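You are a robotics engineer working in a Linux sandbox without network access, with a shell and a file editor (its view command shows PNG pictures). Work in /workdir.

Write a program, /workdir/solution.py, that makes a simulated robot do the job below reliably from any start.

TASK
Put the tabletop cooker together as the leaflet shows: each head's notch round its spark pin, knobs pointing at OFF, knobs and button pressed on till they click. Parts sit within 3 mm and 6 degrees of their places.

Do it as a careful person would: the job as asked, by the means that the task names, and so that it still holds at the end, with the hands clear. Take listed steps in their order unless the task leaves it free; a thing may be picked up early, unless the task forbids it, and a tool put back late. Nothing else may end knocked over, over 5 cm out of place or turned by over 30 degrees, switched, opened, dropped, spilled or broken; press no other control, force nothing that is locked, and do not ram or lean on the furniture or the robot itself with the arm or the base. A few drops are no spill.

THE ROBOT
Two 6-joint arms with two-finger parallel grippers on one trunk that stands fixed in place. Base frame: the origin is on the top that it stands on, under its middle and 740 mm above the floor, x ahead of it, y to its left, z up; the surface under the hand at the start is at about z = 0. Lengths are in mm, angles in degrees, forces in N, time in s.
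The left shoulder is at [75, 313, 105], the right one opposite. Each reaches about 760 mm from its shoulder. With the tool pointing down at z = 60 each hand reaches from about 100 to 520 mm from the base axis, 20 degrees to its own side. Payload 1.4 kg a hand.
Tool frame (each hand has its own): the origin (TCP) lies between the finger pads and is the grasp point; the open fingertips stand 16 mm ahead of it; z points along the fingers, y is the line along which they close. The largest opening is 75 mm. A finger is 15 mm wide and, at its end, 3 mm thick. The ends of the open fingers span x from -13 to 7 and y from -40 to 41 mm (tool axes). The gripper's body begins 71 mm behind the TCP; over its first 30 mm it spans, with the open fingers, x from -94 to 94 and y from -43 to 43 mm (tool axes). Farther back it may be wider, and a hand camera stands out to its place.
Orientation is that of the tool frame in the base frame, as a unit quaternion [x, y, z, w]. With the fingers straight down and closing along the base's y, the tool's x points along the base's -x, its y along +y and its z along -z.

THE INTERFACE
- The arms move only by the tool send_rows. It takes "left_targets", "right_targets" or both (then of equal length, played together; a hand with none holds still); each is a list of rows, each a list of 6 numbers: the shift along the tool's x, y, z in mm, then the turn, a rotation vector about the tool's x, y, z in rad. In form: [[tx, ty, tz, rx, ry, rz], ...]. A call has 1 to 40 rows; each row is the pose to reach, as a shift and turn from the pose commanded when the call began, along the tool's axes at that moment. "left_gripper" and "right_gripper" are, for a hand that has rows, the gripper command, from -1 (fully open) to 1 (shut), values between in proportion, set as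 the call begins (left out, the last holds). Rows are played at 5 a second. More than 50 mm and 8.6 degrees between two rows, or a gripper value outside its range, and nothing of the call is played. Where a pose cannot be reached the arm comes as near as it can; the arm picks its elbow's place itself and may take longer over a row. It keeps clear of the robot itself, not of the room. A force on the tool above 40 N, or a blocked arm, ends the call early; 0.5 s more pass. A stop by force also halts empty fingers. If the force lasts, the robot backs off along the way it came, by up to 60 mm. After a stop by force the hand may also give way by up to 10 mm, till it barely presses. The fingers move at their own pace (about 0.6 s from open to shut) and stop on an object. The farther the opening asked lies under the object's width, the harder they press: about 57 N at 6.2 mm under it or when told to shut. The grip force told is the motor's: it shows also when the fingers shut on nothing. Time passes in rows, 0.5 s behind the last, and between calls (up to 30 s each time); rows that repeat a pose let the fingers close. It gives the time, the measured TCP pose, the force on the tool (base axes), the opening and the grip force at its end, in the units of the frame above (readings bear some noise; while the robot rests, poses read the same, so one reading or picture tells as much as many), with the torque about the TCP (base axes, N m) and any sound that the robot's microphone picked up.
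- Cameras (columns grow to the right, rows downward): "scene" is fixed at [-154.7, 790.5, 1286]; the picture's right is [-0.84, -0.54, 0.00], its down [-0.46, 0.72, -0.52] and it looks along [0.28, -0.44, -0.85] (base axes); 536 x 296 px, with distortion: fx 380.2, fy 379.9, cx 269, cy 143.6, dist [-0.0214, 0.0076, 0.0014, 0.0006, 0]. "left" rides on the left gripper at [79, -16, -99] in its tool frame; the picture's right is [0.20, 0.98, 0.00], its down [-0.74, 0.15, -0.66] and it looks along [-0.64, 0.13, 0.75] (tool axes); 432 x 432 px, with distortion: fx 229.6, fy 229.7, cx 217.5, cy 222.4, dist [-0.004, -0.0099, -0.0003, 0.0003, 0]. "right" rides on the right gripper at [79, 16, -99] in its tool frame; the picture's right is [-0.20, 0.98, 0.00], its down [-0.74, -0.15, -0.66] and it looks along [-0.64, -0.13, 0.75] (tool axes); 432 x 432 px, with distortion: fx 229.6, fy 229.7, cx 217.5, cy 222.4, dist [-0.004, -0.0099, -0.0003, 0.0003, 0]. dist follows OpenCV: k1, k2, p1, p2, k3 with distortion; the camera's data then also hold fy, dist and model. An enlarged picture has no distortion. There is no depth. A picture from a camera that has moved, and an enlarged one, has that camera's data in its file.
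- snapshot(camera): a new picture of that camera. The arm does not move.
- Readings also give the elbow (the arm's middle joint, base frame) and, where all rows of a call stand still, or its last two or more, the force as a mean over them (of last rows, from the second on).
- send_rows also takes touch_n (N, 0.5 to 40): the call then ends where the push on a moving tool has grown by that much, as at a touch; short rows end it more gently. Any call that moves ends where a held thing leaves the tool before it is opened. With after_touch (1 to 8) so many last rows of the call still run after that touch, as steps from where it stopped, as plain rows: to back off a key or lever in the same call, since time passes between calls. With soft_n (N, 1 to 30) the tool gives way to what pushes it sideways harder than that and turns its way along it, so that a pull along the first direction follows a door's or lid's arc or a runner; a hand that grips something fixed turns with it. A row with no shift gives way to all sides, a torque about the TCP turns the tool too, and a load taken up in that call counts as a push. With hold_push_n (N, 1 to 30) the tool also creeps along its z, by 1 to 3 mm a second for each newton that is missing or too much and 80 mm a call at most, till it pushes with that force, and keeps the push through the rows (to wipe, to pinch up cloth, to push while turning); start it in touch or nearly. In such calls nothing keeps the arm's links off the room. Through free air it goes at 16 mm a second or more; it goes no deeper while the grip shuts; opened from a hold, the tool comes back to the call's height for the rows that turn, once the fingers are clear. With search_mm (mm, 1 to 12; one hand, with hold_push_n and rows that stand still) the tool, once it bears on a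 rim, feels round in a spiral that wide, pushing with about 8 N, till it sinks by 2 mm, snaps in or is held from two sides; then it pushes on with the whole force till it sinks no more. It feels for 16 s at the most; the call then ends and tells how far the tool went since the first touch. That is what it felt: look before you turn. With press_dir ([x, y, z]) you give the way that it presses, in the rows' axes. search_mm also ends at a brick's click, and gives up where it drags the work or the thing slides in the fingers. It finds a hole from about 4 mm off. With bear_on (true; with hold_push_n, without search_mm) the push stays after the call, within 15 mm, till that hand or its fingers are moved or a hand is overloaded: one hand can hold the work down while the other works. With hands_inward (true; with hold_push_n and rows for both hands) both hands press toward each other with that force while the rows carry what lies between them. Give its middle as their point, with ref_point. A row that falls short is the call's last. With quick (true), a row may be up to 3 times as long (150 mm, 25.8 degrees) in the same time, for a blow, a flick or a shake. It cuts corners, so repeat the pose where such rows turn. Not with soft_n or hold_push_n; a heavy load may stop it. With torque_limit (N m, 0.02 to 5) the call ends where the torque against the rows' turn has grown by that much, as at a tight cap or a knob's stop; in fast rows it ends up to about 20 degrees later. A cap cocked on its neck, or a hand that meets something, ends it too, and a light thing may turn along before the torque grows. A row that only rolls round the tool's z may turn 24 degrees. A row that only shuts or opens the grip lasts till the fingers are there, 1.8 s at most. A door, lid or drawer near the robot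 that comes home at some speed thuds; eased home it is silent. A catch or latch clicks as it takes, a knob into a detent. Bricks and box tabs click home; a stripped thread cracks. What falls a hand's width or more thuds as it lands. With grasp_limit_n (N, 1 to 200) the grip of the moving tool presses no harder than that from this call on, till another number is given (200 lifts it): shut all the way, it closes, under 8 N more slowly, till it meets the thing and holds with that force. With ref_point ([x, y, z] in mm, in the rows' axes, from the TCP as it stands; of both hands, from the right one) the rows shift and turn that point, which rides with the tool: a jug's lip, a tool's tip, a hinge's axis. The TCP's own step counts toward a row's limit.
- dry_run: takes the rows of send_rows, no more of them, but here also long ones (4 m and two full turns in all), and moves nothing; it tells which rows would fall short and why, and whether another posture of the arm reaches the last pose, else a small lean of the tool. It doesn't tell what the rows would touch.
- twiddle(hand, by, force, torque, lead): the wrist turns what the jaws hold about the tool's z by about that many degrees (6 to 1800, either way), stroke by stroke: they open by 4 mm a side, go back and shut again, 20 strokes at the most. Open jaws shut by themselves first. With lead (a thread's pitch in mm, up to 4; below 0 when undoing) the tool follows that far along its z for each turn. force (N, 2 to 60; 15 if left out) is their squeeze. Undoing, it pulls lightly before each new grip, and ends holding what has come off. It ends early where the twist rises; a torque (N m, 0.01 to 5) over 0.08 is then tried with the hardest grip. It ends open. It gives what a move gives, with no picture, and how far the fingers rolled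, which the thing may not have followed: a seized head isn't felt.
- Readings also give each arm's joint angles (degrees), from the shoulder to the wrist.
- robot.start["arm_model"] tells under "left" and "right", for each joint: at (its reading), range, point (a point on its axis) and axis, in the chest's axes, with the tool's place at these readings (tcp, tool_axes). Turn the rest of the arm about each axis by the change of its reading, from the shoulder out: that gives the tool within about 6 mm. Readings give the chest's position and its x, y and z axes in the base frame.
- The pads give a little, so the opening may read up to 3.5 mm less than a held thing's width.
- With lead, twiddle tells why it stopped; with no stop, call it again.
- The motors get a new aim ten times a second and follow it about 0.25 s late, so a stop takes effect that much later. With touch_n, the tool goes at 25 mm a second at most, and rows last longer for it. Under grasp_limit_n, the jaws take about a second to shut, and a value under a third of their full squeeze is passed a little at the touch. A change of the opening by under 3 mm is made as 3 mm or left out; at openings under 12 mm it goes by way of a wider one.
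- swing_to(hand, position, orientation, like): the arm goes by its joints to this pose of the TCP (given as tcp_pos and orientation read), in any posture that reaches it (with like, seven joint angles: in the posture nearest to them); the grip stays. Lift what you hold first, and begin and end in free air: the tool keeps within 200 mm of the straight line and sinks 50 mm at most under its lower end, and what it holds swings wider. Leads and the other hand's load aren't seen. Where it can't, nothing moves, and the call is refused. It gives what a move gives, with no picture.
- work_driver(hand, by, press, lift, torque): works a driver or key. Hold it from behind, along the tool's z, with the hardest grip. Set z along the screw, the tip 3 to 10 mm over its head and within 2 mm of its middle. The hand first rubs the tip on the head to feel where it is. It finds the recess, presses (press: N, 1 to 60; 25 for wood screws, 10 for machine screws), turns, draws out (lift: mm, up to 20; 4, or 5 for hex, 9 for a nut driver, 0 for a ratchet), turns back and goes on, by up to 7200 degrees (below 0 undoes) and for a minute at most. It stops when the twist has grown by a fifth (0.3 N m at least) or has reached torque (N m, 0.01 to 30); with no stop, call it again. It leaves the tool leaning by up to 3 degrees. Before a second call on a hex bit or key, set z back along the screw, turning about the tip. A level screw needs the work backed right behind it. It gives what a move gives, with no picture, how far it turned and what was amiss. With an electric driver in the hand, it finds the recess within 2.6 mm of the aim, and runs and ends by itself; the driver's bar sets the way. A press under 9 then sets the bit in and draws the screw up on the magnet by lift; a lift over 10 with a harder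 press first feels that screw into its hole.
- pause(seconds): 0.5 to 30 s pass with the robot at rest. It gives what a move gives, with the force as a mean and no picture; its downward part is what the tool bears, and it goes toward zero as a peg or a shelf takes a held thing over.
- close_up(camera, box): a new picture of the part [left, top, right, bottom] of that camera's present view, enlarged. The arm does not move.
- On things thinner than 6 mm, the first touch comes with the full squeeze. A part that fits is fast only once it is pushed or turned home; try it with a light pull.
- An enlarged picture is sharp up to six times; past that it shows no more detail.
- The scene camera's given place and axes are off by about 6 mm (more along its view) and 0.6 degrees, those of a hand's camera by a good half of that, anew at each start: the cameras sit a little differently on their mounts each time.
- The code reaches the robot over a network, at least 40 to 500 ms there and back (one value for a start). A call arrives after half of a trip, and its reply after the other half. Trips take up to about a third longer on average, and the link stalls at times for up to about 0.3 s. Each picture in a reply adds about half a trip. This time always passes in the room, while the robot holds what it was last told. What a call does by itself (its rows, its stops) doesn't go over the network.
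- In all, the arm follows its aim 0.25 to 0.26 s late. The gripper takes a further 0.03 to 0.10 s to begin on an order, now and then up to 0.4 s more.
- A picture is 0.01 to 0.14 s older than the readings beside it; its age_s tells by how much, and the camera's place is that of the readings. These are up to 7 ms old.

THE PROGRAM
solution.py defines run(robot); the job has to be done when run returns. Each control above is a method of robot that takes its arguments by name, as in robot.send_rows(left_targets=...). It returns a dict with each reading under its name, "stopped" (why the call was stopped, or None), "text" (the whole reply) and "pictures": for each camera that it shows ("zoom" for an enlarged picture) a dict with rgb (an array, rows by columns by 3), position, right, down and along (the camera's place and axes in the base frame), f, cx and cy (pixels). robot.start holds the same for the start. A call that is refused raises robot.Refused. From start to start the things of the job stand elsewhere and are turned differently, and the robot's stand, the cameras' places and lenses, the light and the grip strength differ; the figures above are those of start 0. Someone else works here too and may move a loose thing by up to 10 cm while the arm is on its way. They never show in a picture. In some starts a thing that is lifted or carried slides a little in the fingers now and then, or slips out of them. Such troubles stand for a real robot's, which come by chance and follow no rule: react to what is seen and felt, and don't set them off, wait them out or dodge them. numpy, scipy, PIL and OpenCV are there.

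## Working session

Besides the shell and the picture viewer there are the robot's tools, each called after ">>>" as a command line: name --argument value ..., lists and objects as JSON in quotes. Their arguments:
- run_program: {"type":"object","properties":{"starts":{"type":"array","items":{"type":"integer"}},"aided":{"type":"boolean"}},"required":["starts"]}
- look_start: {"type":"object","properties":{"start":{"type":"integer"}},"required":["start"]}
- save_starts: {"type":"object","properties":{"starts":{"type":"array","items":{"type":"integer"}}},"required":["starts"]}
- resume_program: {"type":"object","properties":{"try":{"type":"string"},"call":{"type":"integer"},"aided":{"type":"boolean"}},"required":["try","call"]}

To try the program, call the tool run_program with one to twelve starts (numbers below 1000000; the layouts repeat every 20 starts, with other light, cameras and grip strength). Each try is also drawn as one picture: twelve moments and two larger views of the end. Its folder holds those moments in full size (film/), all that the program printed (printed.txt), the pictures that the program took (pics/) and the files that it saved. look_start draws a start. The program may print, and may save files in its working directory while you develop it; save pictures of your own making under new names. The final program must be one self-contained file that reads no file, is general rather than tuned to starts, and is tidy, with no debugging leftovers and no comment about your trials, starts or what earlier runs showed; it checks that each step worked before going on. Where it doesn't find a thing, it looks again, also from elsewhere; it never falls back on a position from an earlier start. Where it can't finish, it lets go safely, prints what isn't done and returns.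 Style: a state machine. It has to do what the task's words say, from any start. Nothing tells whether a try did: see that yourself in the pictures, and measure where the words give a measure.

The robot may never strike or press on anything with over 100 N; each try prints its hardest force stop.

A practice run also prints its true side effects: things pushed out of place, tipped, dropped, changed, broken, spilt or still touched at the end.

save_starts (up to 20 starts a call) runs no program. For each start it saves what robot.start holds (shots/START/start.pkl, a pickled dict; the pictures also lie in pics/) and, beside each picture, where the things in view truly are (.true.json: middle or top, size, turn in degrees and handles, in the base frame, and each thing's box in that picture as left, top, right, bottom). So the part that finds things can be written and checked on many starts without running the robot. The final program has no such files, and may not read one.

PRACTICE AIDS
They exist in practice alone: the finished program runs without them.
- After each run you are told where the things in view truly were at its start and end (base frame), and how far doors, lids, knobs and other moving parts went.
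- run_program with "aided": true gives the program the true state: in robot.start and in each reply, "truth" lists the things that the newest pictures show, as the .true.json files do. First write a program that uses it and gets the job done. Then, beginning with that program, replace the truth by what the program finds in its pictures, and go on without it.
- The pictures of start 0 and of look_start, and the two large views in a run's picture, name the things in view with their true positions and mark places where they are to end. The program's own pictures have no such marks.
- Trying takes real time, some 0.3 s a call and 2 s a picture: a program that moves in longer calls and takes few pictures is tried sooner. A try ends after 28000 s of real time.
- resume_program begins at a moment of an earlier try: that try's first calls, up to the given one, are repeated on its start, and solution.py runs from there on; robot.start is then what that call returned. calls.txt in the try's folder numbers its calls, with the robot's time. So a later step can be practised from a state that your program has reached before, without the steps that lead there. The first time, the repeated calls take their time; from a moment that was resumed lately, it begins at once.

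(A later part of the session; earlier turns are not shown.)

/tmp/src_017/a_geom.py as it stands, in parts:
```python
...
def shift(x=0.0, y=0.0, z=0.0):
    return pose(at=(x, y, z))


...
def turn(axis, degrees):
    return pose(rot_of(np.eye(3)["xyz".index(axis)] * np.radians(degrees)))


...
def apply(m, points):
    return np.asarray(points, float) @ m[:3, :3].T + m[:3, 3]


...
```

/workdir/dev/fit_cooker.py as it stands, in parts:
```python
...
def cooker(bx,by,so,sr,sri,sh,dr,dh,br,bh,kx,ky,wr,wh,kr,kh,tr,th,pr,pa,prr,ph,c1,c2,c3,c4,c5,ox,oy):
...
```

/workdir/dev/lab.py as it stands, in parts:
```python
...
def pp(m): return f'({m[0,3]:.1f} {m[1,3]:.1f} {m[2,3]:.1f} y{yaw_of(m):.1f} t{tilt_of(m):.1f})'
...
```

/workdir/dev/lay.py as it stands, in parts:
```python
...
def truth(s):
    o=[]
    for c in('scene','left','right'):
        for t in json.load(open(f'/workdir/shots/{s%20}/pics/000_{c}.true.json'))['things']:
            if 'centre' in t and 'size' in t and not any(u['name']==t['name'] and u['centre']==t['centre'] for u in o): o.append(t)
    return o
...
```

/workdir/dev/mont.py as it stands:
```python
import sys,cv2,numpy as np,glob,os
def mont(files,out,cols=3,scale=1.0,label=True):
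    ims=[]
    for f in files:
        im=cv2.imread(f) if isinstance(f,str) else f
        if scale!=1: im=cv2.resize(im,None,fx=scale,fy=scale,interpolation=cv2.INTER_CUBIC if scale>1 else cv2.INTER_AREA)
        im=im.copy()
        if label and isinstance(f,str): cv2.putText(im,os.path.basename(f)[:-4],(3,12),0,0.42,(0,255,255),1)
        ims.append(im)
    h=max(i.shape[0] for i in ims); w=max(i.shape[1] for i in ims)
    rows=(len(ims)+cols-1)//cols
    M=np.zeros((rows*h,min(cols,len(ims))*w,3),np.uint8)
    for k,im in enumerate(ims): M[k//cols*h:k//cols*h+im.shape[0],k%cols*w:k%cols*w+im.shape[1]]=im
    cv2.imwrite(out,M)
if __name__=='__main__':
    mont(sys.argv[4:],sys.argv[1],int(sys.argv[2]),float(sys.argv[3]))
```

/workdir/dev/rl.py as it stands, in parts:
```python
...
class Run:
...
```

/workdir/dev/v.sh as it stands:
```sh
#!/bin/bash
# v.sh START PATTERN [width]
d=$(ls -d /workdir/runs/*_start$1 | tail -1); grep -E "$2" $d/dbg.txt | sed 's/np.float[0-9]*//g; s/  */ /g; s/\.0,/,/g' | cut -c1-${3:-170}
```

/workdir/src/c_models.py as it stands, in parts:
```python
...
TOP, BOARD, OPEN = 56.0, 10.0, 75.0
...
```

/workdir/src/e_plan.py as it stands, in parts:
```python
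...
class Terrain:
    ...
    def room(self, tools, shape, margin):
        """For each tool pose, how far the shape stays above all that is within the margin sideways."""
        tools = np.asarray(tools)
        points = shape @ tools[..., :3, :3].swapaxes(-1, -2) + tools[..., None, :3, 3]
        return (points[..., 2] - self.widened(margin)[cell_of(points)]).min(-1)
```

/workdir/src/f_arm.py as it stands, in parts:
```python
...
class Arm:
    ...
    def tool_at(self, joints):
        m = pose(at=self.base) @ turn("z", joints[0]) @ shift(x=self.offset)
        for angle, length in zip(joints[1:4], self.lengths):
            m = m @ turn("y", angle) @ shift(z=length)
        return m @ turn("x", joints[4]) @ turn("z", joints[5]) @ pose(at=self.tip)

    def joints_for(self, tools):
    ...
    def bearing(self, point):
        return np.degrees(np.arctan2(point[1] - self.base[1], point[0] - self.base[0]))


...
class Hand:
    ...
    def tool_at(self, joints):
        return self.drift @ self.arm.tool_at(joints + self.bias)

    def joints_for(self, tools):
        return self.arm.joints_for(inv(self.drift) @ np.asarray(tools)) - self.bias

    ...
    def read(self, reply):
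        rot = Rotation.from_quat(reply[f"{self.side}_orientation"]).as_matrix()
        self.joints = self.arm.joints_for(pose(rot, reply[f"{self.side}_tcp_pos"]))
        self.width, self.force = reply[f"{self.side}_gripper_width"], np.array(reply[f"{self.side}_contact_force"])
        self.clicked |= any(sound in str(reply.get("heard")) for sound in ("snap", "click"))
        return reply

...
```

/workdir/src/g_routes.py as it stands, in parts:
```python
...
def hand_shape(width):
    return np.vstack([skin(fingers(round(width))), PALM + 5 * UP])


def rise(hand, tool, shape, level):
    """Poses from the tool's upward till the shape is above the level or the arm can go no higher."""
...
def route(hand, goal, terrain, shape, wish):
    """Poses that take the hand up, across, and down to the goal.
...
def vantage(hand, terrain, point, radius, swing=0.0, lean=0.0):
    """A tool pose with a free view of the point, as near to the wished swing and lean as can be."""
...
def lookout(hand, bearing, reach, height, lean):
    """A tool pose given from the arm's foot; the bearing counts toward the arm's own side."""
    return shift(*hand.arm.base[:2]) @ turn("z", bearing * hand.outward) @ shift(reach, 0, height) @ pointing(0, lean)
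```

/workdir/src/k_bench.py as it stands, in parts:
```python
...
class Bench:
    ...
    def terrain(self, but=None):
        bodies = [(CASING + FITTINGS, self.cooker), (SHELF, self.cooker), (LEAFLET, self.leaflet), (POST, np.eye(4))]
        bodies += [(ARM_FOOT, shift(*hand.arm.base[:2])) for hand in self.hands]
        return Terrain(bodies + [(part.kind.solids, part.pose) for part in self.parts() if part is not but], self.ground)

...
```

```bash
cd /workdir; cat src/l_job.py; cat dev/rec.py dev/ed.py
```

```text
# ---------------------------------------------------------------- the job

State = enum.Enum("State", "FIND_COOKER CALIBRATE SURVEY REVIEW PLAN GRASP CARRY ALIGN SEAT PRESS SET_DOWN RELEASE CHECK RECOVER FINISH DONE")
PATIENCE = 7
STATE = [None]  #DBG


class Job:
    """The state machine. Each state is the method of its name, which returns the next state."""

    def __init__(self, robot):
        self.robot, self.bench = robot, Bench(robot)
        self.setbacks, self.moves = collections.Counter(), collections.Counter()
        self.surveys = self.misses = 0
        self.doubted = set()
        self.step = self.part = self.move = self.held = self.seen = self.home = None
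        self.calibrated = self.seating = False

    def run(self):
        state = State.FIND_COOKER
        while state is not State.DONE:
            dbg('==', state.name); STATE[0] = state.name  #DBG
            try:
                state = getattr(self, state.name.lower())()
            except (Setback, self.robot.Refused) as trouble:
                print(f"{state.name}: {trouble}")
                dbg('SETBACK', trouble)  #DBG
                self.setbacks[self.step] += 1
                if state is State.FINISH:
                    state = State.DONE
                else:
                    state = State.RECOVER if self.setbacks[self.step] < PATIENCE else State.FINISH

    def find_cooker(self):
        bench = self.bench
        for hand in bench.hands:
            hand.move([lookout(hand, 20, 240, 220, 15)], width=OPEN)
        for hand in bench.hands:
            for bearing in (-35, -55, -15, 20):
                hand.move([lookout(hand, bearing, 240, 220, 15)])
                view = hand.look()
                for guess in cooker_guesses(view):
                    found = cooker_near(view, guess, 12)
                    dbg('cooker', pp(found.pose), found.support, found.count)  #DBG
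                    if found.support > 0.5:
                        bench.cooker = shift(*found.pose[:2, 3], TOP) @ turn("z", yaw_of(found.pose))
                        bench.leaflet = bench.cooker @ shift(150, 0, -TOP)
                        return State.CALIBRATE
        raise Setback("the cooker is not in view")

    def calibrate(self):
        bench, sightings = self.bench, []
        for hand in bench.hands:
            pictures, seen = [], bench.cooker
            for x, y, swing, lean in ((20, 50, 0, 10), (20, 50, 45, 15), (20, 50, -45, 15), (-20, 0, 0, 30), (-40, 60, 0, 0)):
                goal = vantage(hand, bench.terrain(), apply(bench.cooker, [x, y * hand.outward, 0]), 65, swing, lean)
                if goal is None:
                    continue
                bench.travel(hand, goal)
                wide = hand.look()
                pictures.append(wide.picture)
                found = cooker_near(wide, seen, 35)
                dbg('calib', hand.side, pp(found.pose), found.support, found.count)  #DBG
                if found.support > 0.45:
                    near = hand.look(apply(found.pose, [0, 60 * hand.outward, 0]), 90)
                    found = fit([near, wide], FITTINGS, found.pose, spread(3, 1), blur=(1.0, 0.4))
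                    sightings.append((hand, hand.joints, inv(near.camera) @ found.pose, found.doubt))
                    seen = found.pose
            support = calibrate_mount(hand, [hand.look(hand.tool[:3, 3], 45).picture] + pictures)
            if support < 0.3 or sum(by is hand for by, *_ in sightings) < 3:
                raise Setback(f"the {hand.side} camera could not be calibrated")
        bench.cooker, self.calibrated = calibrate_joints(bench.hands, sightings, bench.cooker), True
        note('calib', ck=bench.cooker, H={h.side: (h.bias, h.drift, h.mount) for h in bench.hands})  #DBG
        return State.SURVEY

    def survey(self):
        bench, views = self.bench, []
        aside, self.surveys = (0, 9, -9)[self.surveys % 3], self.surveys + 1
        for hand, (bearing, *place) in itertools.product(bench.hands[::-1], LOOKOUTS):
            goal = lookout(hand, bearing + aside, *place)
            if abs(goal[1, 3] - bench.cooker[1, 3]) < 580 and bench.terrain().room(goal, hand_shape(OPEN), 20) > 12:
                bench.travel(hand, goal)
                views.append(hand.look())
        note('survey', n=REC.n, count=len(views))  #DBG
        overview = Overview(views, bench.cooker)
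        bench.leaflet, boards = overview.leaflet(), overview.ground()
        known, bench.loose, bench.ground = bench.loose, [], np.full(CELLS, 60.0)
        guesses = [(rank, kind, guess) for kind in ORDER for rank, guess in enumerate(overview.guesses(kind, bench.leaflet))]
        for _, kind, guess in sorted(guesses, key=lambda entry: entry[0] + 3 * (entry[2][2, 3] > BOARD + 20)):
            if not bench.lacking(kind) or any(part.distance(guess) < min(part.kind.radius, 70) for part in bench.loose):
                continue
            same = [part.pose for part in known if part.kind is kind and part.distance(guess) < 12]
            where = same[0] if same else bench.examine(kind, guess, 3 * aside)
            if where is not None and not any(part.kind is kind and part.distance(where) < 10 for part in bench.parts()):
                bench.loose.append(Part(kind, where))
        bench.ground = boards
        note('loose', parts=[(p.kind.name, p.pose) for p in bench.loose], ground=boards, leaflet=bench.leaflet)  #DBG
        return State.REVIEW

    def review(self):
        """Look again at the seated parts that may have been disturbed, from the top down."""
        for step in STEPS[::-1]:
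            if step in self.doubted and step in self.bench.seated and self.bench.exposed(*step):
                self.step = step
                return State.CHECK
        return State.PLAN

    def plan(self):
        """Choose the next part of the leaflet, and the move that seats it or brings it to a better place."""
        bench = self.bench
        self.step = next((step for step in STEPS if step not in bench.seated), None)
        if self.step is None:
            return State.FINISH
        kind, index = self.step
        parts = [part for part in bench.loose if part.kind is kind]
        if not parts or (bench.lacking(kind) and self.setbacks[self.step] < 3):
            raise Setback(f"a {kind.name} is not in view")
        self.moves[self.step] += 1
        if self.moves[self.step] > 2 * PATIENCE:
            return State.FINISH
        self.part = min(parts, key=lambda part: (not part.on_cooker, part.pose[1, 3]))
        terrain, seat = bench.terrain(but=self.part), bench.cooker @ kind.seats[index]
        start = rested(kind, self.part.pose, bench.ground)
        self.move = direct = move_to_seat(bench.hands, kind, start, seat, terrain)
        if direct.cost > DETOUR + 5:
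            detour = move_to_rest(bench.hands, kind, start, seat, terrain, free_spots(terrain, bench.cooker, kind.radius))
            self.move = min(direct, detour, key=lambda move: move.cost)
        if self.move.hand is None:
            bench.loose.remove(self.part)
            raise Setback(f"no hand can take the {kind.name}")
        self.seating = self.move is direct
        dbg('plan', kind.name, index, pp(self.part.pose), self.move.hand.side, 'cost', direct.cost, self.move.cost, 'hold', self.move.hold.point, 'lean', round(np.degrees(np.arctan2(-self.move.grasp[2, 0], -self.move.grasp[2, 2]))), 'cant', round(tilt_of(self.move.cant)), 'goal', pp(self.move.goal), self.move.hand.joints_for([self.part.pose @ self.move.grasp @ self.move.cant, self.move.goal @ self.move.grasp]).round().astype(int).tolist())  #DBG
        return State.GRASP

    def grasp(self):
        """Look at the part once more from just above it, take it and lift it."""
        bench, part, kind = self.bench, self.part, self.part.kind
        _, hand, hold, grasp, cant, _ = self.move
        hand.grip(opening(hold))
        if not bench.approach(hand, part, grasp @ cant @ shift(z=-STAND_OFF), 0.5 - 0.02 * self.setbacks[self.step]):
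            raise Setback(f"the {kind.name} is no longer where it was")
        take = part.pose @ grasp @ cant
        hand.move([take @ shift(z=-STAND_OFF + 8)], 12)
        hand.reach(take, 1.2)
        dbg('at', ps(between(np.eye(4), inv(take) @ hand.tool)), hand.force)  #DBG
        if norm(between(take, hand.tool)[:3]) > 10:
            raise hand.failure(take, f"the fingers do not get round the {kind.name}")
        held = cant @ inv(hand.tool) @ part.pose
        hand.grip(0)
        dbg('width', hand.width, REC.last[hand.side + '_grasp_force'])  #DBG
        if not max(0.8, hold.width - 6) < hand.width < hold.width + 4:
            raise hand.failure(take, f"the fingers missed the {kind.name}")
        self.held, hand.clicked = shift(y=inv(grasp)[1, 3] - held[1, 3]) @ held, False
        hand.move([shift(z=20) @ hand.tool], 10, 0.5)
        return State.CARRY

    def carry(self):
        kind, hand = self.part.kind, self.move.hand
        above = shift(z=kind.hover if self.seating else 14)
        self.bench.travel(hand, above @ self.move.goal @ inv(self.held), apply(self.held, kind.skin))
        self.seen = self.bench.cooker
        return State.ALIGN if self.seating else State.SET_DOWN

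    def aim(self):
        """Look at the held part over the cooker, and set home, the tool pose that seats it.

        Returns by how many mm the part would miss if it went straight down.
        """
        (kind, index), hand = self.step, self.move.hand
        if hand.width < 0.8:
            raise Setback(f"the {kind.name} has left the fingers")
        guesses = [hand.tool @ shift(z=10) @ turn("y", angle) @ shift(z=-10) @ self.held for angle in (0, -7, 7, -16, 16)]
        part, base = self.bench.sight(hand, kind, guesses, self.seen, spread(3, (3, 3, 1.5)))
        if part.support < 0.35 or base.support < 0.35:
            raise hand.failure(hand.tool, f"the {kind.name} and its seat are not both in view")
        old = self.held  #DBG
        self.held, self.seen = inv(hand.tool) @ part.pose, base.pose
        seat, yaw = kind.seats[index].copy(), yaw_of(inv(base.pose) @ part.pose)
        if kind in RESTS_ON:
            seat[:2, 3] = (seat + self.bench.seated[RESTS_ON[kind], index])[:2, 3] / 2
        target = base.pose @ seat @ turn("z", yaw - wrap(yaw, kind.period) if kind.period else yaw)
        self.home, way = target @ inv(self.held), between(part.pose, target)
        dbg('   held', ps(between(old, self.held)), 'way', ps(way), hand.width)  #DBG
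        if hand.slack([self.home, shift(z=kind.entries[0] + 3) @ self.home]).min() < -3:
            raise Setback(f"the {kind.name} has turned in the fingers")
        return norm(way[:2]) + norm(way[3:]) * kind.radius / 2

    def align(self):
        """Centre the part just above each pin or rim that it has to pass."""
        kind, hand = self.part.kind, self.move.hand
        if self.aim() > 8:
            hand.move([shift(z=kind.hover) @ self.home], 8, 0.5)
            if self.aim() > 15:
                hand.relax()
                raise hand.failure(self.home, f"the {kind.name} is held up beside its seat")
        for entry in kind.entries:
            for tries in range(10):
                if entry == kind.entries[0]:
                    hand.settle(shift(z=entry + 4) @ self.home)
                else:
                    hand.move([shift(z=entry + z) @ self.home for z in (9, 4, 2.5)], 5, 0.6)
                if self.aim() < (0.8 if entry == kind.entries[-1] else 1.4) + 0.15 * tries:
                    break
            else:
                raise hand.failure(self.home, f"the {kind.name} does not come over its seat")
        return State.SEAT

    def seat(self):
        """Lower the part with a light push. If it stands on a rim of the cooker, rub it round a little."""
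        kind, hand = self.part.kind, self.move.hand
        hand.move([shift(z=-6) @ self.home], 3, 0.6)
        for radius in (0,) if kind in RESTS_ON else (3, 5, 0):
            dbg('lowered', ps(between(self.home, hand.tool)), hand.force, sound())  #DBG
            proud = hand.tool[2, 3] - self.home[2, 3]
            if proud < kind.entries[-1] / 2:
                STATE[0] = 'LOW'; keep = self.home, self.held, self.seen; self.aim(); self.home, self.held, self.seen = keep  #DBG
                return State.PRESS if kind in PUSH_FITS else State.RELEASE
            if radius:
                rub = [shift(*radius * turn("z", way)[:2, 0], proud - 5) for way in range(0, 390, 30)]
                hand.move(np.array(rub + [shift(z=proud - 5), shift(z=-7)]) @ self.home, 3, 0)
        self.misses += 1
        if self.misses % 3 == 0:
            raise hand.failure(self.home, f"the {kind.name} does not go down")
        hand.move([shift(z=kind.entries[0] + 8) @ self.home], 6, 0)
        return State.ALIGN

    def press(self):
        """Push harder step by step till the part clicks."""
        hand = self.move.hand
        for depth in range(12, 90, 5):
            if hand.clicked or norm(hand.force) > 33:
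                break
            hand.move([shift(z=-depth) @ self.home], 3, 0)
            dbg('pressed', depth, ps(between(self.home, hand.tool)), hand.force, sound())  #DBG
        hand.move([shift(z=-3) @ self.home], 8, 0)
        dbg('eased', ps(between(self.home, hand.tool)), hand.force, sound())  #DBG
        if not hand.clicked:
            raise hand.failure(self.home, f"the {self.part.kind.name} does not click")
        return State.RELEASE

    def set_down(self):
        hand = self.move.hand
        self.home = self.move.goal @ inv(self.held)
        hand.reach(shift(z=9) @ self.home, 1.5)
        for depth in (5, 10, 15, 20):
            hand.move([shift(z=-depth) @ self.home], 4, 0)
            dbg('down', depth, ps(between(self.home, hand.tool)), hand.force)  #DBG
            if hand.tool[2, 3] > self.home[2, 3] - depth + 4:
                return State.RELEASE
        raise Setback(f"the {self.part.kind.name} meets no ground")

    def let_go(self):
        """Take the push off, open the fingers and draw them back."""
        hand = self.move.hand
        hand.relax()
        hand.grip(max(opening(self.move.hold), hand.width))
        self.held = None
        hand.reach(hand.tool @ shift(z=-STAND_OFF), 5.0)

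    def release(self):
        self.let_go()
        if self.seating:
            return State.CHECK
        kind, goal = self.part.kind, self.move.goal
        where = self.bench.examine(kind, shift(*goal[:2, 3], BOARD) @ turn("z", yaw_of(goal)))
        if where is None:
            raise Setback(f"the {kind.name} is not where it was put down")
        self.bench.loose.append(Part(kind, where))
        return State.PLAN

    def check(self):
        """See from above whether the part sits in its place. If it doesn't, it counts as loose again."""
        bench, (kind, index) = self.bench, self.step
        fresh = self.step not in bench.seated
        self.doubted.discard(self.step)
        where = bench.inspect(kind, index, self.move.hand)
        if where is None:
            raise Setback(f"the {kind.name} is not seen on its seat")
        off, turned = between(kind.seats[index], where), abs(yaw_of(where)) if kind.period else 0.0
        dbg('CHECK' if fresh else 'RECHECK', kind.name, index, ps(off), 1)  #DBG
        mm, degrees = (2.6, 3.5) if fresh else (3.2, 6.0)
        if max(norm(off[:2]), abs(off[2])) > mm or max(tilt_of(where), turned) > degrees:
            print(f"The {kind.name} does not sit right.")
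            bench.loose.append(Part(kind, bench.cooker @ where))
            return State.REVIEW
        bench.seated[self.step] = where
        if fresh:
            for hand in bench.hands:
                hand.failures.clear()
            if len(bench.seated) == len(STEPS):
                self.doubted = set(STEPS) - {self.step}
        return State.REVIEW

    def recover(self):
        """Put down what is still held; with empty hands, look over the table anew."""
        bench = self.bench
        if not self.calibrated:
            return State.FIND_COOKER
        self.doubted = set(bench.seated)
        if self.held is not None and self.move.hand.width > 0.8:
            kind, terrain = self.part.kind, bench.terrain()
            self.move = move_aside(self.move, kind, inv(self.held), terrain, free_spots(terrain, bench.cooker, kind.radius))
            self.seating = False
            return State.CARRY
        self.held = None
        for hand in bench.hands:
            bench.withdraw(hand)
        return State.SURVEY

    def finish(self):
        missing = [kind.name for kind, index in STEPS if (kind, index) not in self.bench.seated]
        print("Not fitted: " + ", ".join(missing) if missing else "The cooker is put together.")
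        if self.held is not None:
            self.move.hand.play([shift(z=-self.move.hand.tool[2, 3]) @ self.move.hand.tool], 4, touch_n=8)
            self.let_go()
        if self.calibrated:
            for hand in self.bench.hands:
                self.bench.park(hand)
        return State.DONE


def run(robot):
    Job(robot).run()


import pickle, time, traceback
np.set_printoptions(precision=1, suppress=True, linewidth=200)
LOG = []
class Rec:
    def __init__(s, r):
        s.r = r; s.start = r.start; s.Refused = r.Refused; s.f = open('log.pkl', 'wb'); s.n = 0; s.t = 0
        pickle.dump(('start', {}, r.start), s.f); globals()['REC'] = s
    def __getattr__(s, name):
        def call(**k):
            r = getattr(s.r, name)(**k); s.n += 1; s.t = r.get('time_s', s.t); s.last = r
            pickle.dump((name, k, r), s.f); s.f.flush()
            return r
        return call
_dbg = None
def dbg(*a):
    global _dbg
    if _dbg is None: _dbg = open('dbg.txt', 'w')
    print(f'[{REC.n} {REC.t:.0f}s]', *[round(float(x), 2) if isinstance(x, (float, np.floating)) else x for x in a], file=_dbg, flush=True)
def sound(): return [l for l in REC.last['text'].split('\n') if not l.startswith(('left_','right_','time','chest','left joints','right joints'))]
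def note(tag, **k): pickle.dump(('note', tag, k), REC.f)
def pp(m): return f'({m[0,3]:.1f} {m[1,3]:.1f} {m[2,3]:.1f} y{yaw_of(m):.1f} t{tilt_of(m):.1f})'
def ps(s): return np.r_[s[:3], np.degrees(s[3:])]
_run = run
def run(robot):
    t = time.process_time()
    try: _run(Rec(robot))
    finally: dbg('cpu', time.process_time() - t); REC.f.close()
def sub(f,*prs):
    import glob
    f=glob.glob('/workdir/src/'+f+'*')[0] if '/' not in f else f
    s=open(f).read()
    for a,b in zip(prs[::2],prs[1::2]):
        assert s.count(a)==1,(a,s.count(a)); s=s.replace(a,b)
    open(f,'w').write(s)
```

```bash
cd /workdir; cat src/c_models.py; dev/v.sh 55 '.' | head -40; cat runs/018_start55/printed.txt; head -30 runs/018_start55/calls.txt
```

```text
# ---------------------------------------------------------------- the cooker, its parts and the hand
# The cooker's origin is the middle of its top; x points to its back, the side of the spark pins and
# of OFF. A part's origin is the middle of its underside; x points along its notch or pointer.

TOP, BOARD, OPEN = 56.0, 10.0, 75.0
BURNERS, SHAFTS, STEMS = [(40, -78), (40, 78)], [(-78, -78), (-78, 78)], [(-78, 0)]
SOCKETS = [(x + dx, y + dy) for x, y in BURNERS for dx in (-58, 58) for dy in (-58, 58)]

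FITTINGS = (
    [Lathe([(8.4, 0), (8.4, 4.5), (8.05, 4.85), (5.05, 4.85), (4.7, 4.5), (4.7, 0)], at, 24, dark=True)
     for at in SOCKETS]
    + [Lathe([(30.9, 0), (30.9, 1.9), (29.9, 2.9), (14.3, 2.9), (14.3, 14.7), (13.3, 15.7), (0, 15.7)], at)
       for at in BURNERS]
    + [Lathe([(2, 2.9), (2, 23.6), (1, 24.6), (0, 24.6)], (x + 26.7, y), 8) for x, y in BURNERS]
    + [Lathe([(9, 0), (9, 0.8), (3, 0.8), (3, 11.8), (2, 12.8), (0, 12.8)], at, 24) for at in SHAFTS + STEMS])
CASING = [box((-120, 120), (-160, 160), (-TOP, 0))]
LEAFLET = [Block([(x, y, z) for y in (-207, 207) for x, z in ((5, 0), (95, 270), (220, 270), (220, 0))])]
SHELF = [box((100, 400), (-900, -590), (-TOP, 400), pitch=50)]
ARM_FOOT = [Lathe([(35, 0), (35, 150), (0, 150)]), box((-45, 50), (-130, 130), (0, 25))]
POST = [Lathe([(45, 0), (45, 300), (0, 300)])]

# A way to hold a part: the point between the pads, the level that the fingertips keep above, the
# part's width there, and the yaws by which the hold may be turned round the part.
Hold = collections.namedtuple("Hold", "point tips width yaws", defaults=[range(0, 360, 15)])


class Kind:
    """A kind of part. It looks the same when turned by its period; a round one has period 0.

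    It sits at the level over the cooker's top. On its way down it meets a pin or a rim at each
    of the heights over its seat that entries lists. Spare holds serve to shift it, not to seat it.
    """

    def __init__(self, name, places, level, entries, period, holds, solids, spare_holds=()):
        self.name, self.entries, self.period, self.holds, self.solids = name, entries, period, holds, solids
        self.seats = [shift(x, y, level) for x, y in places]
        self.skin = skin(solids)
        self.radius, self.height = norm(self.skin[:, :2], axis=1).max(), max(s.points[:, 2].max() for s in solids)
        self.middle, self.spare_holds = UP * self.height / 2, list(spare_holds)
        self.hover = max(entries[0] + 14, self.radius / 3)


DRIP_RING = Kind("drip ring", BURNERS, -0.9, (25.5, 3.8), 0, [Hold((0, y, 9), 4.5, 2.5) for y in (-53, 53)], [
    Lathe([(54, 0), (54, 11), (52.4, 11), (52, 3), (31, 3), (31, 0)], count=72, plain=(3, 5))])
HEAD = Kind("burner head", BURNERS, 3.6, (21.7, 12.8), 360, [Hold((0, 0, 9), 3, 56, range(0, 360, 10))], [
    Lathe([(28.8, 0), (28.8, 13.3), (27.8, 14.3), (16.85, 14.3), (16.85, 19.5), (15.85, 20.5), (11.8, 20.5), (11.8, 0)],
          plain=(7,), notch=(20, 5.7)),
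    Lines([(27.1, 5.7, 14.3), (21.9, 5.7, 14.3), (21.9, -5.7, 14.3), (27.1, -5.7, 14.3)])])
FLAME_RING = Kind("flame ring", BURNERS, 17.0, (7,), 0, [Hold((0, 0, 9), 3, 45)], [
    Lathe([(23.1, 0.4), (23.1, 13.7), (22.6, 14.2), (18.25, 14.2), (17.4, 13.4), (17.4, 0.7)])])
LID = Kind("lid", BURNERS, 24.9, (6.7,), 0, [Hold((0, 0, 9.5), 2.5, 52)], [
    Lathe([(0, 0), (16, 0), (16, 6.8), (24.25, 6.8), (25.3, 7.25), (25.75, 8.3), (25.75, 10.5), (25.3, 11.55),
           (24.25, 12), (0, 12)], count=108, dark=True)])
SUPPORT = Kind("pan support", BURNERS, -0.8, (5.7,), 90, [Hold((x, 0, 41), 31, 6, (0, 90, 180, 270)) for x in (-40, 42)], [
    solid for yaw in (0, 90, 180, 270) for solid in (
        box((54.3, 61.7), (-61.7, 61.7), (16.5, 24), yaw, 0.8, dark=True),
        box((54.3, 61.7), (-2.85, 2.85), (16.5, 46), yaw, 0.8, dark=True),
        box((30.2, 61.7), (-2.85, 2.85), (36.4, 46), yaw, 0.8, dark=True),
        Lathe([(0, 0), (1.9, 0), (3.8, 1.9), (3.8, 17.5), (0, 17.5)], turn("z", yaw)[:2, :2] @ [58, 58], 12, True))])
KNOB = Kind("knob", SHAFTS, 1.5, (11.5,), 360, [Hold((0, 0, 22), 14.5, 11.5, (0, 180))], [
    Lathe([(0, 0), (17.2, 0), (17.9, 0.7), (17.9, 12.4), (17.2, 13.1), (0, 13.1)], dark=True),
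    box((-18.1, 18.1), (-5.9, 5.9), (12, 27.3), bevel=1.6, dark=True, pitch=1.5),
    Lines([(17, 1.3, 27.3), (3.9, 1.3, 27.3), (3.9, -1.3, 27.3), (17, -1.3, 27.3)])],
    [Hold((0, 0, 19), 10, 35, (90, 270)), Hold((0, 0, 9), 2.5, 35)])
BUTTON = Kind("spark button", STEMS, 0.8, (12,), 0, [Hold((0, 0, 12), 5, 20)], [
    Lathe([(10, 0), (10, 16.8), (8.8, 18), (8, 18), (0, 18)], count=36)])
ORDER = [DRIP_RING, HEAD, FLAME_RING, LID, SUPPORT, KNOB, BUTTON]
STEPS = [(kind, index) for kind in ORDER for index in range(len(kind.seats))]
COVERED_BY = {HEAD: FLAME_RING, FLAME_RING: LID}
RESTS_ON, PUSH_FITS = {FLAME_RING: HEAD, LID: FLAME_RING}, (KNOB, BUTTON)

FINGER = [[(5.12, 0.12, 16), (5.12, 2.92, 16), (-5.61, 0.15, 16.11), (-5.61, 1.5, 16.11)],
          [(5.38, 0.61, -11.28), (5.38, 7.65, -11.28), (-18.05, 0.1, 1.75), (-18.05, 5, 1.75)],
          [(6.13, 3.74, -55), (6.13, 25.47, -55), (-67.12, 3.14, -55), (-67.12, 29.34, -55)]]
SLIDE_RAIL = np.array(list(itertools.product((-94, 12), (-62, 62), (-100, -67))), float)
HAND_CORNERS = np.array([(75, 0, -115), (-25, 45, -75), (-25, -45, -75)])
PALM = np.array([(x, y, z) for z, front, side in ((-71, 94, 43), (-101, 122, 50))
                 for x in np.linspace(-94, front, 11) for y in np.linspace(-side, side, 5)])


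@functools.lru_cache(maxsize=None)
def fingers(width, pitch=4.0):
    sections = np.array(FINGER) + [0, width / 2, 0]
    return [Block(np.vstack(pair) * [1, side, 1], pitch, dark=True)
            for side in (1, -1) for pair in zip(sections, sections[1:])]


[0 0s] == FIND_COOKER
[4 6s] cooker (318.9 220.6 50.3 y-1.0 t6.7) 0.74 1066
[4 6s] == CALIBRATE
[6 10s] calib left (312.6 199.0 56.7 y-1.0 t6.8) 0.72 832
[9 14s] calib left (311.2 199.2 54.6 y-1.0 t6.7) 0.78 628
[12 19s] calib left (315.1 198.5 54.9 y-0.9 t6.8) 0.73 867
[15 22s] calib left (317.1 205.4 39.7 y-0.9 t6.9) 0.76 1068
[18 26s] calib left (314.3 198.5 56.6 y-0.8 t7.1) 0.74 954
[20 26s] mount left [-0.5 2.1 -3.1 0.3 0.6 0.1] 0.56 1507
[21 32s] SETBACK no clear way for the right hand
[21 32s] == RECOVER
[21 32s] == FIND_COOKER
[25 37s] cooker (320.0 219.0 47.7 y-0.7 t6.2) 0.73 1083
[25 37s] == CALIBRATE
[27 40s] calib left (313.9 197.9 53.7 y-0.8 t6.1) 0.74 842
[30 44s] calib left (312.8 198.3 50.5 y-0.8 t6.5) 0.75 621
[33 50s] calib left (314.7 196.1 52.0 y-0.7 t6.3) 0.75 897
[36 54s] calib left (318.4 203.2 37.5 y-0.6 t6.3) 0.76 1072
[39 58s] calib left (314.1 197.5 53.4 y-0.7 t6.4) 0.74 979
[41 58s] mount left [-0.5 2.1 -3.1 0.3 0.6 0.1] 0.57 1510
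[42 63s] SETBACK no clear way for the right hand
[42 63s] == RECOVER
[42 63s] == FIND_COOKER
[46 68s] cooker (319.8 218.4 47.2 y-0.9 t6.0) 0.74 1060
[46 68s] == CALIBRATE
[48 72s] calib left (314.0 198.4 53.0 y-0.8 t6.1) 0.73 853
[51 77s] calib left (313.2 198.3 50.4 y-0.8 t6.5) 0.77 638
[54 82s] calib left (314.9 196.7 52.0 y-0.7 t6.3) 0.73 892
[57 86s] calib left (318.3 203.2 37.6 y-0.6 t6.3) 0.75 1068
[60 90s] calib left (314.5 197.4 53.1 y-0.7 t6.4) 0.75 970
[62 90s] mount left [-0.5 2.1 -3.1 0.3 0.6 0.1] 0.57 1512
[63 95s] SETBACK no clear way for the right hand
[63 95s] == RECOVER
[63 95s] == FIND_COOKER
[67 100s] cooker (319.6 218.6 47.5 y-0.6 t6.3) 0.76 1057
[67 100s] == CALIBRATE
[69 104s] calib left (313.9 197.9 53.2 y-0.8 t6.1) 0.73 845
[72 108s] calib left (313.0 198.1 50.7 y-0.9 t6.5) 0.77 627
[75 113s] calib left (314.7 196.5 52.1 y-0.7 t6.3) 0.74 915
[78 118s] calib left (318.5 203.4 37.2 y-0.6 t6.3) 0.74 1068
CALIBRATE: no clear way for the right hand
CALIBRATE: no clear way for the right hand
CALIBRATE: no clear way for the right hand
CALIBRATE: no clear way for the right hand
CALIBRATE: no clear way for the right hand
CALIBRATE: no clear way for the right hand
CALIBRATE: no clear way for the right hand
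Not fitted: drip ring, drip ring, burner head, burner head, flame ring, flame ring, lid, lid, pan support, pan support, knob, knob, spark button
1 1.6 s send_rows
2 3.5 s send_rows
3 5.8 s send_rows
4 5.9 s snapshot
5 9.7 s send_rows
6 9.8 s snapshot
7 11.5 s close_up
8 13.7 s send_rows
9 13.9 s snapshot
10 15.2 s close_up
11 18.6 s send_rows
12 18.7 s snapshot
13 20.3 s close_up
14 22.3 s send_rows
15 22.5 s snapshot
16 24.4 s close_up
17 26.4 s send_rows
18 26.6 s snapshot
19 28.4 s close_up
20 28.8 s close_up
21 31.6 s send_rows
22 33.5 s send_rows
23 34.3 s send_rows
24 36.6 s send_rows
25 36.8 s snapshot
26 40.4 s send_rows
27 40.5 s snapshot
28 42.2 s close_up
29 44.5 s send_rows
30 44.6 s snapshot
```

```bash
cd /workdir; dev/v.sh 46 'CHECK .*[a-z]|SETBACK' ; dev/v.sh 32 'RECHECK|SETBACK'; dev/v.sh 29 'RECHECK|SETBACK'; cat dev/rl.py dev/lay.py
```

```text
[132 186s] CHECK drip ring 0 [ 0.4 -0.5 -0. 0.2 0.2 0.2] 1
[164 222s] CHECK drip ring 1 [ 0.2 -0.1 0.1 -0. -0.1 0.3] 1
[197 257s] CHECK burner head 0 [ 0.2 0.3 -0. 0.3 -0.6 -0.4] 1
[226 289s] CHECK burner head 1 [ 0.1 -0.1 0.5 -0. -0.4 0.2] 1
[258 321s] CHECK flame ring 0 [ 0. 0.2 0.5 -0.5 -0. 0.1] 1
[282 346s] CHECK flame ring 1 [-0.2 -0.7 0.5 -0.2 -0.2 0.1] 1
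[311 377s] CHECK lid 0 [-0.2 1.3 0.5 -0.4 0. 0. ] 1
[339 409s] CHECK lid 1 [-0.6 -0.7 0.4 -0. 0.3 0.3] 1
[369 443s] CHECK pan support 0 [ 0.5 0.1 0. 0.1 -0.1 0.1] 1
[401 480s] CHECK pan support 1 [-0.2 0.1 0.1 0.1 0.1 0.1] 1
[461 557s] CHECK knob 0 [-0.3 -0.4 -0.1 -0.4 0.5 -0.3] 1
[492 592s] CHECK knob 1 [-0.3 0.2 -0.2 -0.1 0.3 -0.5] 1
[523 626s] CHECK spark button 0 [-0.4 0.1 0.1 0.2 0.2 0.1] 1
[526 627s] RECHECK knob 1 [-0.5 0. 0.2 0. 0.2 -0.4] 1
[529 630s] RECHECK knob 0 [-0.3 0.6 -0.1 0.3 0.3 -0.7] 1
[532 633s] RECHECK pan support 1 [-0.3 0.1 0.3 0.1 0.1 0.1] 1
[535 635s] RECHECK pan support 0 [ 0.6 -0. -0.3 -0.2 -0.1 0. ] 1
[538 638s] RECHECK lid 1 [-0.7 -0.5 0.3 -0.2 0.4 0. ] 1
[541 640s] RECHECK lid 0 [-0. 1.1 0.3 -0.2 -0.2 -0. ] 1
[544 642s] RECHECK drip ring 1 [ 0.2 -0.2 0.3 -0. -0.3 0.1] 1
[547 644s] RECHECK drip ring 0 [-0. -0.1 0.2 -0.3 -0.1 -0. ] 1
[562 697s] RECHECK knob 1 [-0.4 0. 0.3 0.1 0.1 0.2] 1
[565 700s] RECHECK knob 0 [-0.3 0.9 -0.1 -0.3 0.2 -0.1] 1
[568 702s] RECHECK pan support 1 [ 0.2 -0. 0. 0.2 0.1 0.1] 1
[571 705s] RECHECK pan support 0 [ 0.4 -0.1 0.1 -0.2 0. 0. ] 1
[574 708s] RECHECK lid 1 [ 0.4 0.3 -0. 0.1 -0.1 0. ] 1
[577 710s] RECHECK lid 0 [ 0.2 0.4 -0.3 -0.1 0.1 -0.1] 1
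[580 712s] RECHECK drip ring 1 [-0.4 -0.1 0.4 0.1 0.2 0.2] 1
[583 714s] RECHECK drip ring 0 [-0.5 0.2 -0.1 -0.4 -0.3 0. ] 1
[349 471s] SETBACK the right arm stopped: stopped in row 7 (right hand): the held thing left the tool; the commanded pose is now the measured one
[393 531s] RECHECK lid 1 [-0.2 0.1 0.6 0.2 0.5 0.3] 1
[397 537s] RECHECK lid 0 [-0. -0.3 0.2 -0.2 0.1 0. ] 1
[401 544s] RECHECK drip ring 1 [ 0.1 0.3 0.1 0.1 -0.3 0.3] 1
[405 552s] RECHECK drip ring 0 [ 0.7 -0.1 -0.1 0.2 -0.2 -0. ] 1
[580 768s] RECHECK knob 1 [-0.6 -0. -0.1 0. 0.2 -0. ] 1
[583 771s] RECHECK knob 0 [ 0. 0.9 0.4 -0.3 0.1 0.2] 1
[586 775s] RECHECK pan support 1 [ 0.5 0.2 0.1 0.1 0. -0. ] 1
[589 778s] RECHECK pan support 0 [ 0.2 -0.2 -0.5 -0.3 -0.3 0.2] 1
[592 780s] RECHECK lid 1 [0. 1.1 1.6 0.1 0.6 0.2] 1
[595 783s] RECHECK lid 0 [ 0.3 1.2 -0. -0.4 -0.3 -0.1] 1
[598 786s] RECHECK drip ring 1 [-0. 0.1 0.5 0.2 -0.2 0.3] 1
[601 789s] RECHECK drip ring 0 [ 0.9 0.1 0.1 -0.3 -0.2 -0.1] 1
from lab import *
KN={k.name:k for k in ORDER}
TN={'drip ring':DRIP_RING,'burner head':HEAD,'flame ring':FLAME_RING,'burner lid':LID,'pan support':SUPPORT,'cooker knob':KNOB,'spark button':BUTTON}
class Run:
    def __init__(s,r):
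        L=log(r); s.C=[l for l in L if l[0]!='note']; s.N=[l[1:] for l in L if l[0]=='note']; s.start=s.C[0][2]; s.Refused=KeyError
        s.bench=Bench(s); s.H={h.side:h for h in s.bench.hands}
        for c in s.notes('calib'):
            s.ck=s.bench.cooker=c['ck']
            for n,h in s.H.items(): h.bias,h.drift,h.mount=c['H'][n]
    def notes(s,tag): return [k for t,k in s.N if t==tag]
    def view(s,n):
        side=s.C[n][1]['camera']; h=s.H[side]
        h.width=[c[2][side+'_gripper_width'] for c in s.C[:n] if side+'_gripper_width' in c[2]][-1]
        return h.view_of(list(s.C[n][2]['pictures'].values())[0])
    def before(s,n,count): return [s.view(i) for i in [i for i in range(1,n+1) if s.C[i][0] in('snapshot','close_up')][-count:]]
def show(R,k,sc=.9):
    z,w=R.before(k['n'],2); kind=KN[k['kind']]
    oth=[(KN[a].solids,k['base'][0]@m) for (a,i),m in k['seated'].items()]
    return [draw(z,kind.solids,k['part'][0],f"{k['n']} {k['part'][1]:.2f}",sc,oth+[(FITTINGS,k['base'][0])]),draw(w,FITTINGS,k['base'][0],f"{k['base'][1]:.2f}",sc,oth+[(kind.solids,k['part'][0])])]
if __name__=='__main__':
    R=Run(sys.argv[1]); out(sum([show(R,min(R.notes('sight'),key=lambda k:abs(k['n']-int(n)))) for n in sys.argv[2:]],[]),4)
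import json,numpy as np,cv2,pickle
from mont import mont
def truth(s):
    o=[]
    for c in('scene','left','right'):
        for t in json.load(open(f'/workdir/shots/{s%20}/pics/000_{c}.true.json'))['things']:
            if 'centre' in t and 'size' in t and not any(u['name']==t['name'] and u['centre']==t['centre'] for u in o): o.append(t)
    return o
if __name__=='__main__':
  ims=[]
  col={'drip ring':(150,150,150),'burner head':(255,120,0),'flame ring':(0,190,220),'burner lid':(0,0,0),'pan support':(0,0,0),'cooker knob':(180,0,180),'spark button':(0,0,255)}
  for s in range(20):
    im=np.full((290,470,3),255,'u1'); k=.36
    P=lambda p:(int(270-p[1]*k),int(280-p[0]*k))
    for sg in(1,-1):
        for r in(5,480): cv2.circle(im,P((60,300*sg)),int(r*k),(0,200,0),1)
    T=truth(s)
    for t in T:
        c=np.array(t['centre'][:2]); a=np.radians(t['yaw']); R=np.array([[np.cos(a),-np.sin(a)],[np.sin(a),np.cos(a)]]); cc=col.get(t['name'],(200,170,120))
        if t['name'] in col and t['name']!='pan support':
            cv2.circle(im,P(c),int(t['size'][0]/2*k),cc,2)
            if t['name'] in('burner head','cooker knob'): cv2.line(im,P(c),P(c+R@[0,45]),cc,2)
        else: cv2.polylines(im,[np.array([P(c+R@(np.array(q)*t['size'][:2])/2) for q in((1,1),(1,-1),(-1,-1),(-1,1))])],True,cc)
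        if t['tilt']>2: cv2.putText(im,str(t['tilt']),P(c),0,.4,(0,0,255))
    cv2.putText(im,f"{s} n={sum(t['name'] in col for t in T)}",(3,14),0,.5,(0,0,0)); ims.append(im)
  mont(ims,'m.png',4)
```

```bash
cd /workdir/dev; cat lab.py | head -40; cat > /tmp/d55.py <<'E'
import sys; sys.path.insert(0,'/workdir/dev')
from rl import *
R=Run('55'); b=R.bench
b.cooker=shift(318.9,220.6,TOP)@turn('z',-1); b.leaflet=b.cooker@shift(150,0,-TOP)
for h in b.hands: h.read(R.C[21][2])
h=R.H['right']; T=b.terrain()
print(pp(h.tool), [T.room(h.tool,hand_shape(OPEN),m) for m in (14,7,2)])
for x, y, swing, lean in ((20, 50, 0, 10), (20, 50, 45, 15), (20, 50, -45, 15), (-20, 0, 0, 30), (-40, 60, 0, 0)):
    g=vantage(h,T,apply(b.cooker,[x,y*h.outward,0]),65,swing,lean)
    if g is None: print(None); continue
    print(pp(g),h.joints_for(g),T.room(g,hand_shape(OPEN),14))
    try: print(len(route(h,g,T,hand_shape(OPEN),12)))
    except Setback as e: print(e)
    up=rise(h,g,hand_shape(OPEN),100); print([ (pp(u),round(T.room(u,hand_shape(OPEN),2))) for u in up])
    inw=lookout(h,h.arm.bearing(g[:3,3])*h.outward,300,190,15); print('inw',pp(inw),T.room(inw,hand_shape(OPEN),2))
    print([round(T.room(h.tool_at(j),hand_shape(OPEN),2)) for j in np.linspace(h.joints,h.joints_for(g),30)])
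    print([round(T.room(h.tool_at(j),hand_shape(OPEN),2)) for j in np.linspace(h.joints_for(inw),h.joints_for(g),30)])
E
export OMP_NUM_THREADS=1 OPENBLAS_NUM_THREADS=1; timeout 200 python3 /tmp/d55.py
```

```text
import pickle,sys,glob,time,os
sys.path.insert(0,'/workdir/dev')
from mont import mont
from lay import truth
exec(compile(''.join(open(f).read() for f in sorted(glob.glob('/workdir/src/*.py'))),'/workdir/solution.py','exec'))
np.set_printoptions(precision=2,suppress=True,linewidth=200)
def dbg(*a): print(*[round(float(x), 2) if isinstance(x, (float, np.floating)) else x for x in a])
def note(*a,**k): pass
def pp(m): return f'({m[0,3]:.1f} {m[1,3]:.1f} {m[2,3]:.1f} y{yaw_of(m):.1f} t{tilt_of(m):.1f})'
def ps(s): return np.r_[s[:3], np.degrees(s[3:])]
def rundir(run): return sorted(glob.glob(f'/workdir/runs/{run}' if '_' in str(run) else f'/workdir/runs/*_start{run}'))[-1]
def log(run):
    L=[]
    with open(rundir(run)+'/log.pkl','rb') as f:
        while 1:
            try: L.append(pickle.load(f))
            except (EOFError,pickle.UnpicklingError): return L
def calls(run): return [l for l in log(run) if l[0]!='note']
def pics(run): return [(i,k['camera'],list(r['pictures'].values())[0]) for i,(n,k,r) in enumerate(calls(run)) if n in('snapshot','close_up')]
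def img(rgb,txt='',sc=1,gam=.75):
    im=cv2.resize((255*(rgb[...,::-1]/255.)**gam).astype('u1'),None,fx=sc,fy=sc,interpolation=cv2.INTER_CUBIC if sc>=1 else cv2.INTER_AREA); cv2.putText(im,str(txt),(3,14),0,.5,(0,255,255)); return im
def draw(view,solids,where,txt='',sc=1,others=(),im=None,gam=.75):
    if im is None: im=img(view.rgb,txt,sc,gam)
    o=Outline(view,solids,where,others)
    for (u,v),d in zip((o.uv+.5)*sc-.5,o.dark): cv2.circle(im,(int(u*16),int(v*16)),12,(0,255,0) if d else (0,0,255),-1,cv2.LINE_AA,4)
    return im
def out(ims,cols=4,sc=1): mont(ims,'/workdir/dev/m.png',cols,sc)
(287.1 -382.4 220.5 y-21.2 t165.0) [np.float64(143.57639626018695), np.float64(143.57639626018695), np.float64(143.57639626018695)]
(324.2 137.8 147.3 y59.4 t145.0) [58.81 32.19 48.44 64.37 -0.33 -0.48] 59.52556107314996
no clear way for the right hand
[('(324.2 137.8 147.3 y59.4 t145.0)', 64)]
inw (215.0 -43.1 190.0 y58.9 t165.0) 113.22003326845001
[144, 143, 142, 140, 139, -149, -121, -182, 133, 131, 129, 127, 125, 122, 120, 117, 115, 112, 109, 106, 103, 100, 97, 93, 90, 86, 83, 79, 75, 64]
[113, 112, 111, 110, 109, 108, 107, 106, 105, 104, 102, 101, 100, 98, 97, 95, 94, 92, 91, 89, 88, 86, 84, 82, 81, 79, 77, 75, 73, 64]
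(342.3 135.2 147.3 y89.4 t145.0) [ 53.15  40.05  34.73  75.76 -19.82 -30.99] 50.62555954727105
no clear way for the right hand
[('(342.3 135.2 147.3 y89.4 t145.0)', 51)]
inw (223.2 -48.3 190.0 y57.0 t165.0) 113.22003326845001
[144, 143, 143, 142, -147, -147, -183, -174, 136, 135, 133, 131, 129, 126, 124, 121, 119, 116, 113, 110, 106, 103, 99, 96, 92, 88, 84, 80, 76, 51]
[113, 113, 112, 112, 111, 110, 109, 108, 107, 106, 105, 104, 102, 101, 100, 98, 96, 95, 93, 91, 90, 88, 86, 84, 82, 80, 73, 70, 73, 51]
(309.8 149.0 147.3 y29.4 t145.0) [64.73 38.02 38.19 74.06 19.37 30.14] 64.8303763642202
no clear way for the right hand
[('(309.8 149.0 147.3 y29.4 t145.0)', 71)]
inw (205.8 -37.8 190.0 y60.9 t165.0) 113.22003326845001
[144, 143, 142, 141, 140, -146, -146, -174, 135, 133, 131, 129, 127, 125, 122, 120, 117, 114, 111, 108, 105, 102, 98, 95, 91, 87, 76, 79, 75, 71]
[113, 113, 112, 111, 110, 109, 108, 107, 106, 105, 104, 103, 101, 100, 98, 97, 95, 94, 92, 90, 89, 87, 85, 83, 81, 79, 77, 75, 73, 71]
(288.5 187.2 147.3 y65.4 t145.0) [64.8  40.8  34.35 69.85 -0.32 -0.45] 71.22555802139215
no clear way for the right hand
[('(288.5 187.2 147.3 y65.4 t145.0)', 71)]
inw (187.4 -28.3 190.0 y64.9 t165.0) 113.22003326845001
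[144, 144, 143, 143, -145, -145, -180, 139, 138, 137, 135, 133, 131, 129, 126, 124, 121, 118, 115, 112, 109, 105, 101, 97, 93, 89, 85, 69, 66, 71]
[113, 113, 113, 112, 112, 111, 111, 110, 109, 108, 107, 106, 105, 103, 102, 100, 99, 97, 95, 94, 92, 90, 88, 86, 83, 81, 79, 76, 74, 71]
(270.5 135.0 150.0 y64.7 t150.0) [64.1  30.37 48.8  70.84 -0.3  -0.52] 64.75567113107738
no clear way for the right hand
[('(270.5 135.0 150.0 y64.7 t150.0)', 74)]
inw (190.7 -29.9 190.0 y64.2 t165.0) 113.22003326845001
[144, 143, 142, 141, 140, -149, 137, 135, 134, 132, 130, 128, 126, 124, 121, 119, 116, 114, 111, 108, 105, 102, 99, 95, 92, 88, 85, 81, 77, 74]
[113, 112, 112, 111, 110, 109, 108, 107, 106, 105, 104, 103, 101, 100, 99, 97, 96, 94, 93, 91, 90, 88, 86, 84, 83, 81, 79, 77, 76, 74]
```

```bash
cd /workdir/dev; cat q6.py | head -30; python3 - <<'E'
from lay import truth
for s in range(20):
    T=truth(s)
    print(s,[(t['name'],[round(x) for x in t['centre']],round(t['yaw'])) for t in T if t['name'] not in ('drip ring','burner head','flame ring','burner lid','pan support','cooker knob','spark button')])
E
ls ../runs/018_start55 ../runs/018_start55/film
```

```text
from rl import *
for d in sorted(glob.glob('/workdir/runs/'+sys.argv[1]+'*')):
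    name=d.split('/')[-1]; R=Run(name); s=int(name.split('start')[1]); T=truth(s)
    G=sum(cells_under(shift(*t['centre'])@turn('z',t['yaw']+90),160,125) for t in T if t['name']=='drying board')>0
    print(name[4:],[(int(((L['ground']>0)&~G).sum()/200),int(((L['ground']==0)&G).sum()/200),(L['leaflet'][:2,3]-R.ck[:2,3]).astype(int).tolist()) for L in R.notes('loose')][:3],end='; ')
0 [('tabletop cooker', [358, 130, 41], -90), ('drying board', [353, -191, 5], -93), ('drying board', [373, 445, 5], -90)]
1 [('tabletop cooker', [344, 76, 41], -92), ('drying board', [373, -235, 5], -90), ('drying board', [373, 395, 5], -90)]
2 [('tabletop cooker', [381, 87, 41], -88), ('drying board', [334, -243, 5], -94), ('drying board', [373, 395, 5], -90)]
3 [('tabletop cooker', [370, 75, 41], -93), ('drying board', [373, -235, 5], -90), ('drying board', [371, 410, 5], -90), ('cooker leaflet', [643, 80, 133], -90)]
4 [('tabletop cooker', [358, 130, 41], -90), ('drying board', [373, -185, 5], -90), ('drying board', [373, 445, 5], -90)]
5 [('tabletop cooker', [391, 75, 41], -90), ('drying board', [357, -254, 5], -91), ('drying board', [366, 398, 5], -91)]
6 [('tabletop cooker', [331, 125, 41], -93), ('drying board', [323, 445, 5], -90), ('drying board', [323, -185, 5], -90)]
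7 [('tabletop cooker', [373, 87, 41], -91), ('drying board', [373, -235, 5], -90), ('drying board', [369, 404, 5], -91)]
8 [('tabletop cooker', [358, 80, 41], -90), ('drying board', [373, -235, 5], -90), ('drying board', [370, 400, 5], -91), ('cooker leaflet', [643, 80, 133], -90)]
9 [('tabletop cooker', [358, 130, 41], -90), ('drying board', [373, 445, 5], -90), ('drying board', [327, -181, 5], -88)]
10 [('tabletop cooker', [358, 80, 41], -90), ('drying board', [362, -245, 5], -95), ('drying board', [364, 398, 5], -86), ('cooker leaflet', [643, 80, 133], -90)]
11 [('tabletop cooker', [358, 80, 41], -90), ('drying board', [362, -245, 5], -94), ('drying board', [373, 395, 5], -90), ('cooker leaflet', [645, 103, 133], -90)]
12 [('tabletop cooker', [379, 225, 41], -91), ('drying board', [373, 545, 5], -90), ('drying board', [373, -85, 5], -90)]
13 [('tabletop cooker', [313, 128, 41], -92), ('drying board', [323, 445, 5], -90), ('drying board', [313, -180, 5], -91)]
14 [('tabletop cooker', [374, 78, 41], -90), ('drying board', [373, -235, 5], -90), ('drying board', [373, 395, 5], -90)]
15 [('tabletop cooker', [337, 191, 41], -90), ('drying board', [373, -135, 5], -90), ('drying board', [373, 495, 5], -90)]
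16 [('tabletop cooker', [349, 39, 41], -88), ('drying board', [373, -285, 5], -90), ('drying board', [373, 345, 5], -90)]
17 [('tabletop cooker', [351, 85, 41], -87), ('drying board', [354, -261, 5], -95), ('drying board', [370, 405, 5], -91)]
18 [('tabletop cooker', [345, 70, 41], -90), ('drying board', [366, -246, 5], -93), ('drying board', [373, 395, 5], -90)]
19 [('tabletop cooker', [358, -20, 41], -90), ('drying board', [373, 295, 5], -90), ('drying board', [373, -335, 5], -90)]
../runs/018_start55:
calls.txt
dbg.txt
film
film.png
log.pkl
pics
printed.txt
solution.py

../runs/018_start55/film:
00_0s.png
01_19s.png
02_32s.png
03_50s.png
04_68s.png
05_88s.png
06_100s.png
07_120s.png
08_145s.png
09_172s.png
10_192s.png
11_221s.png
```

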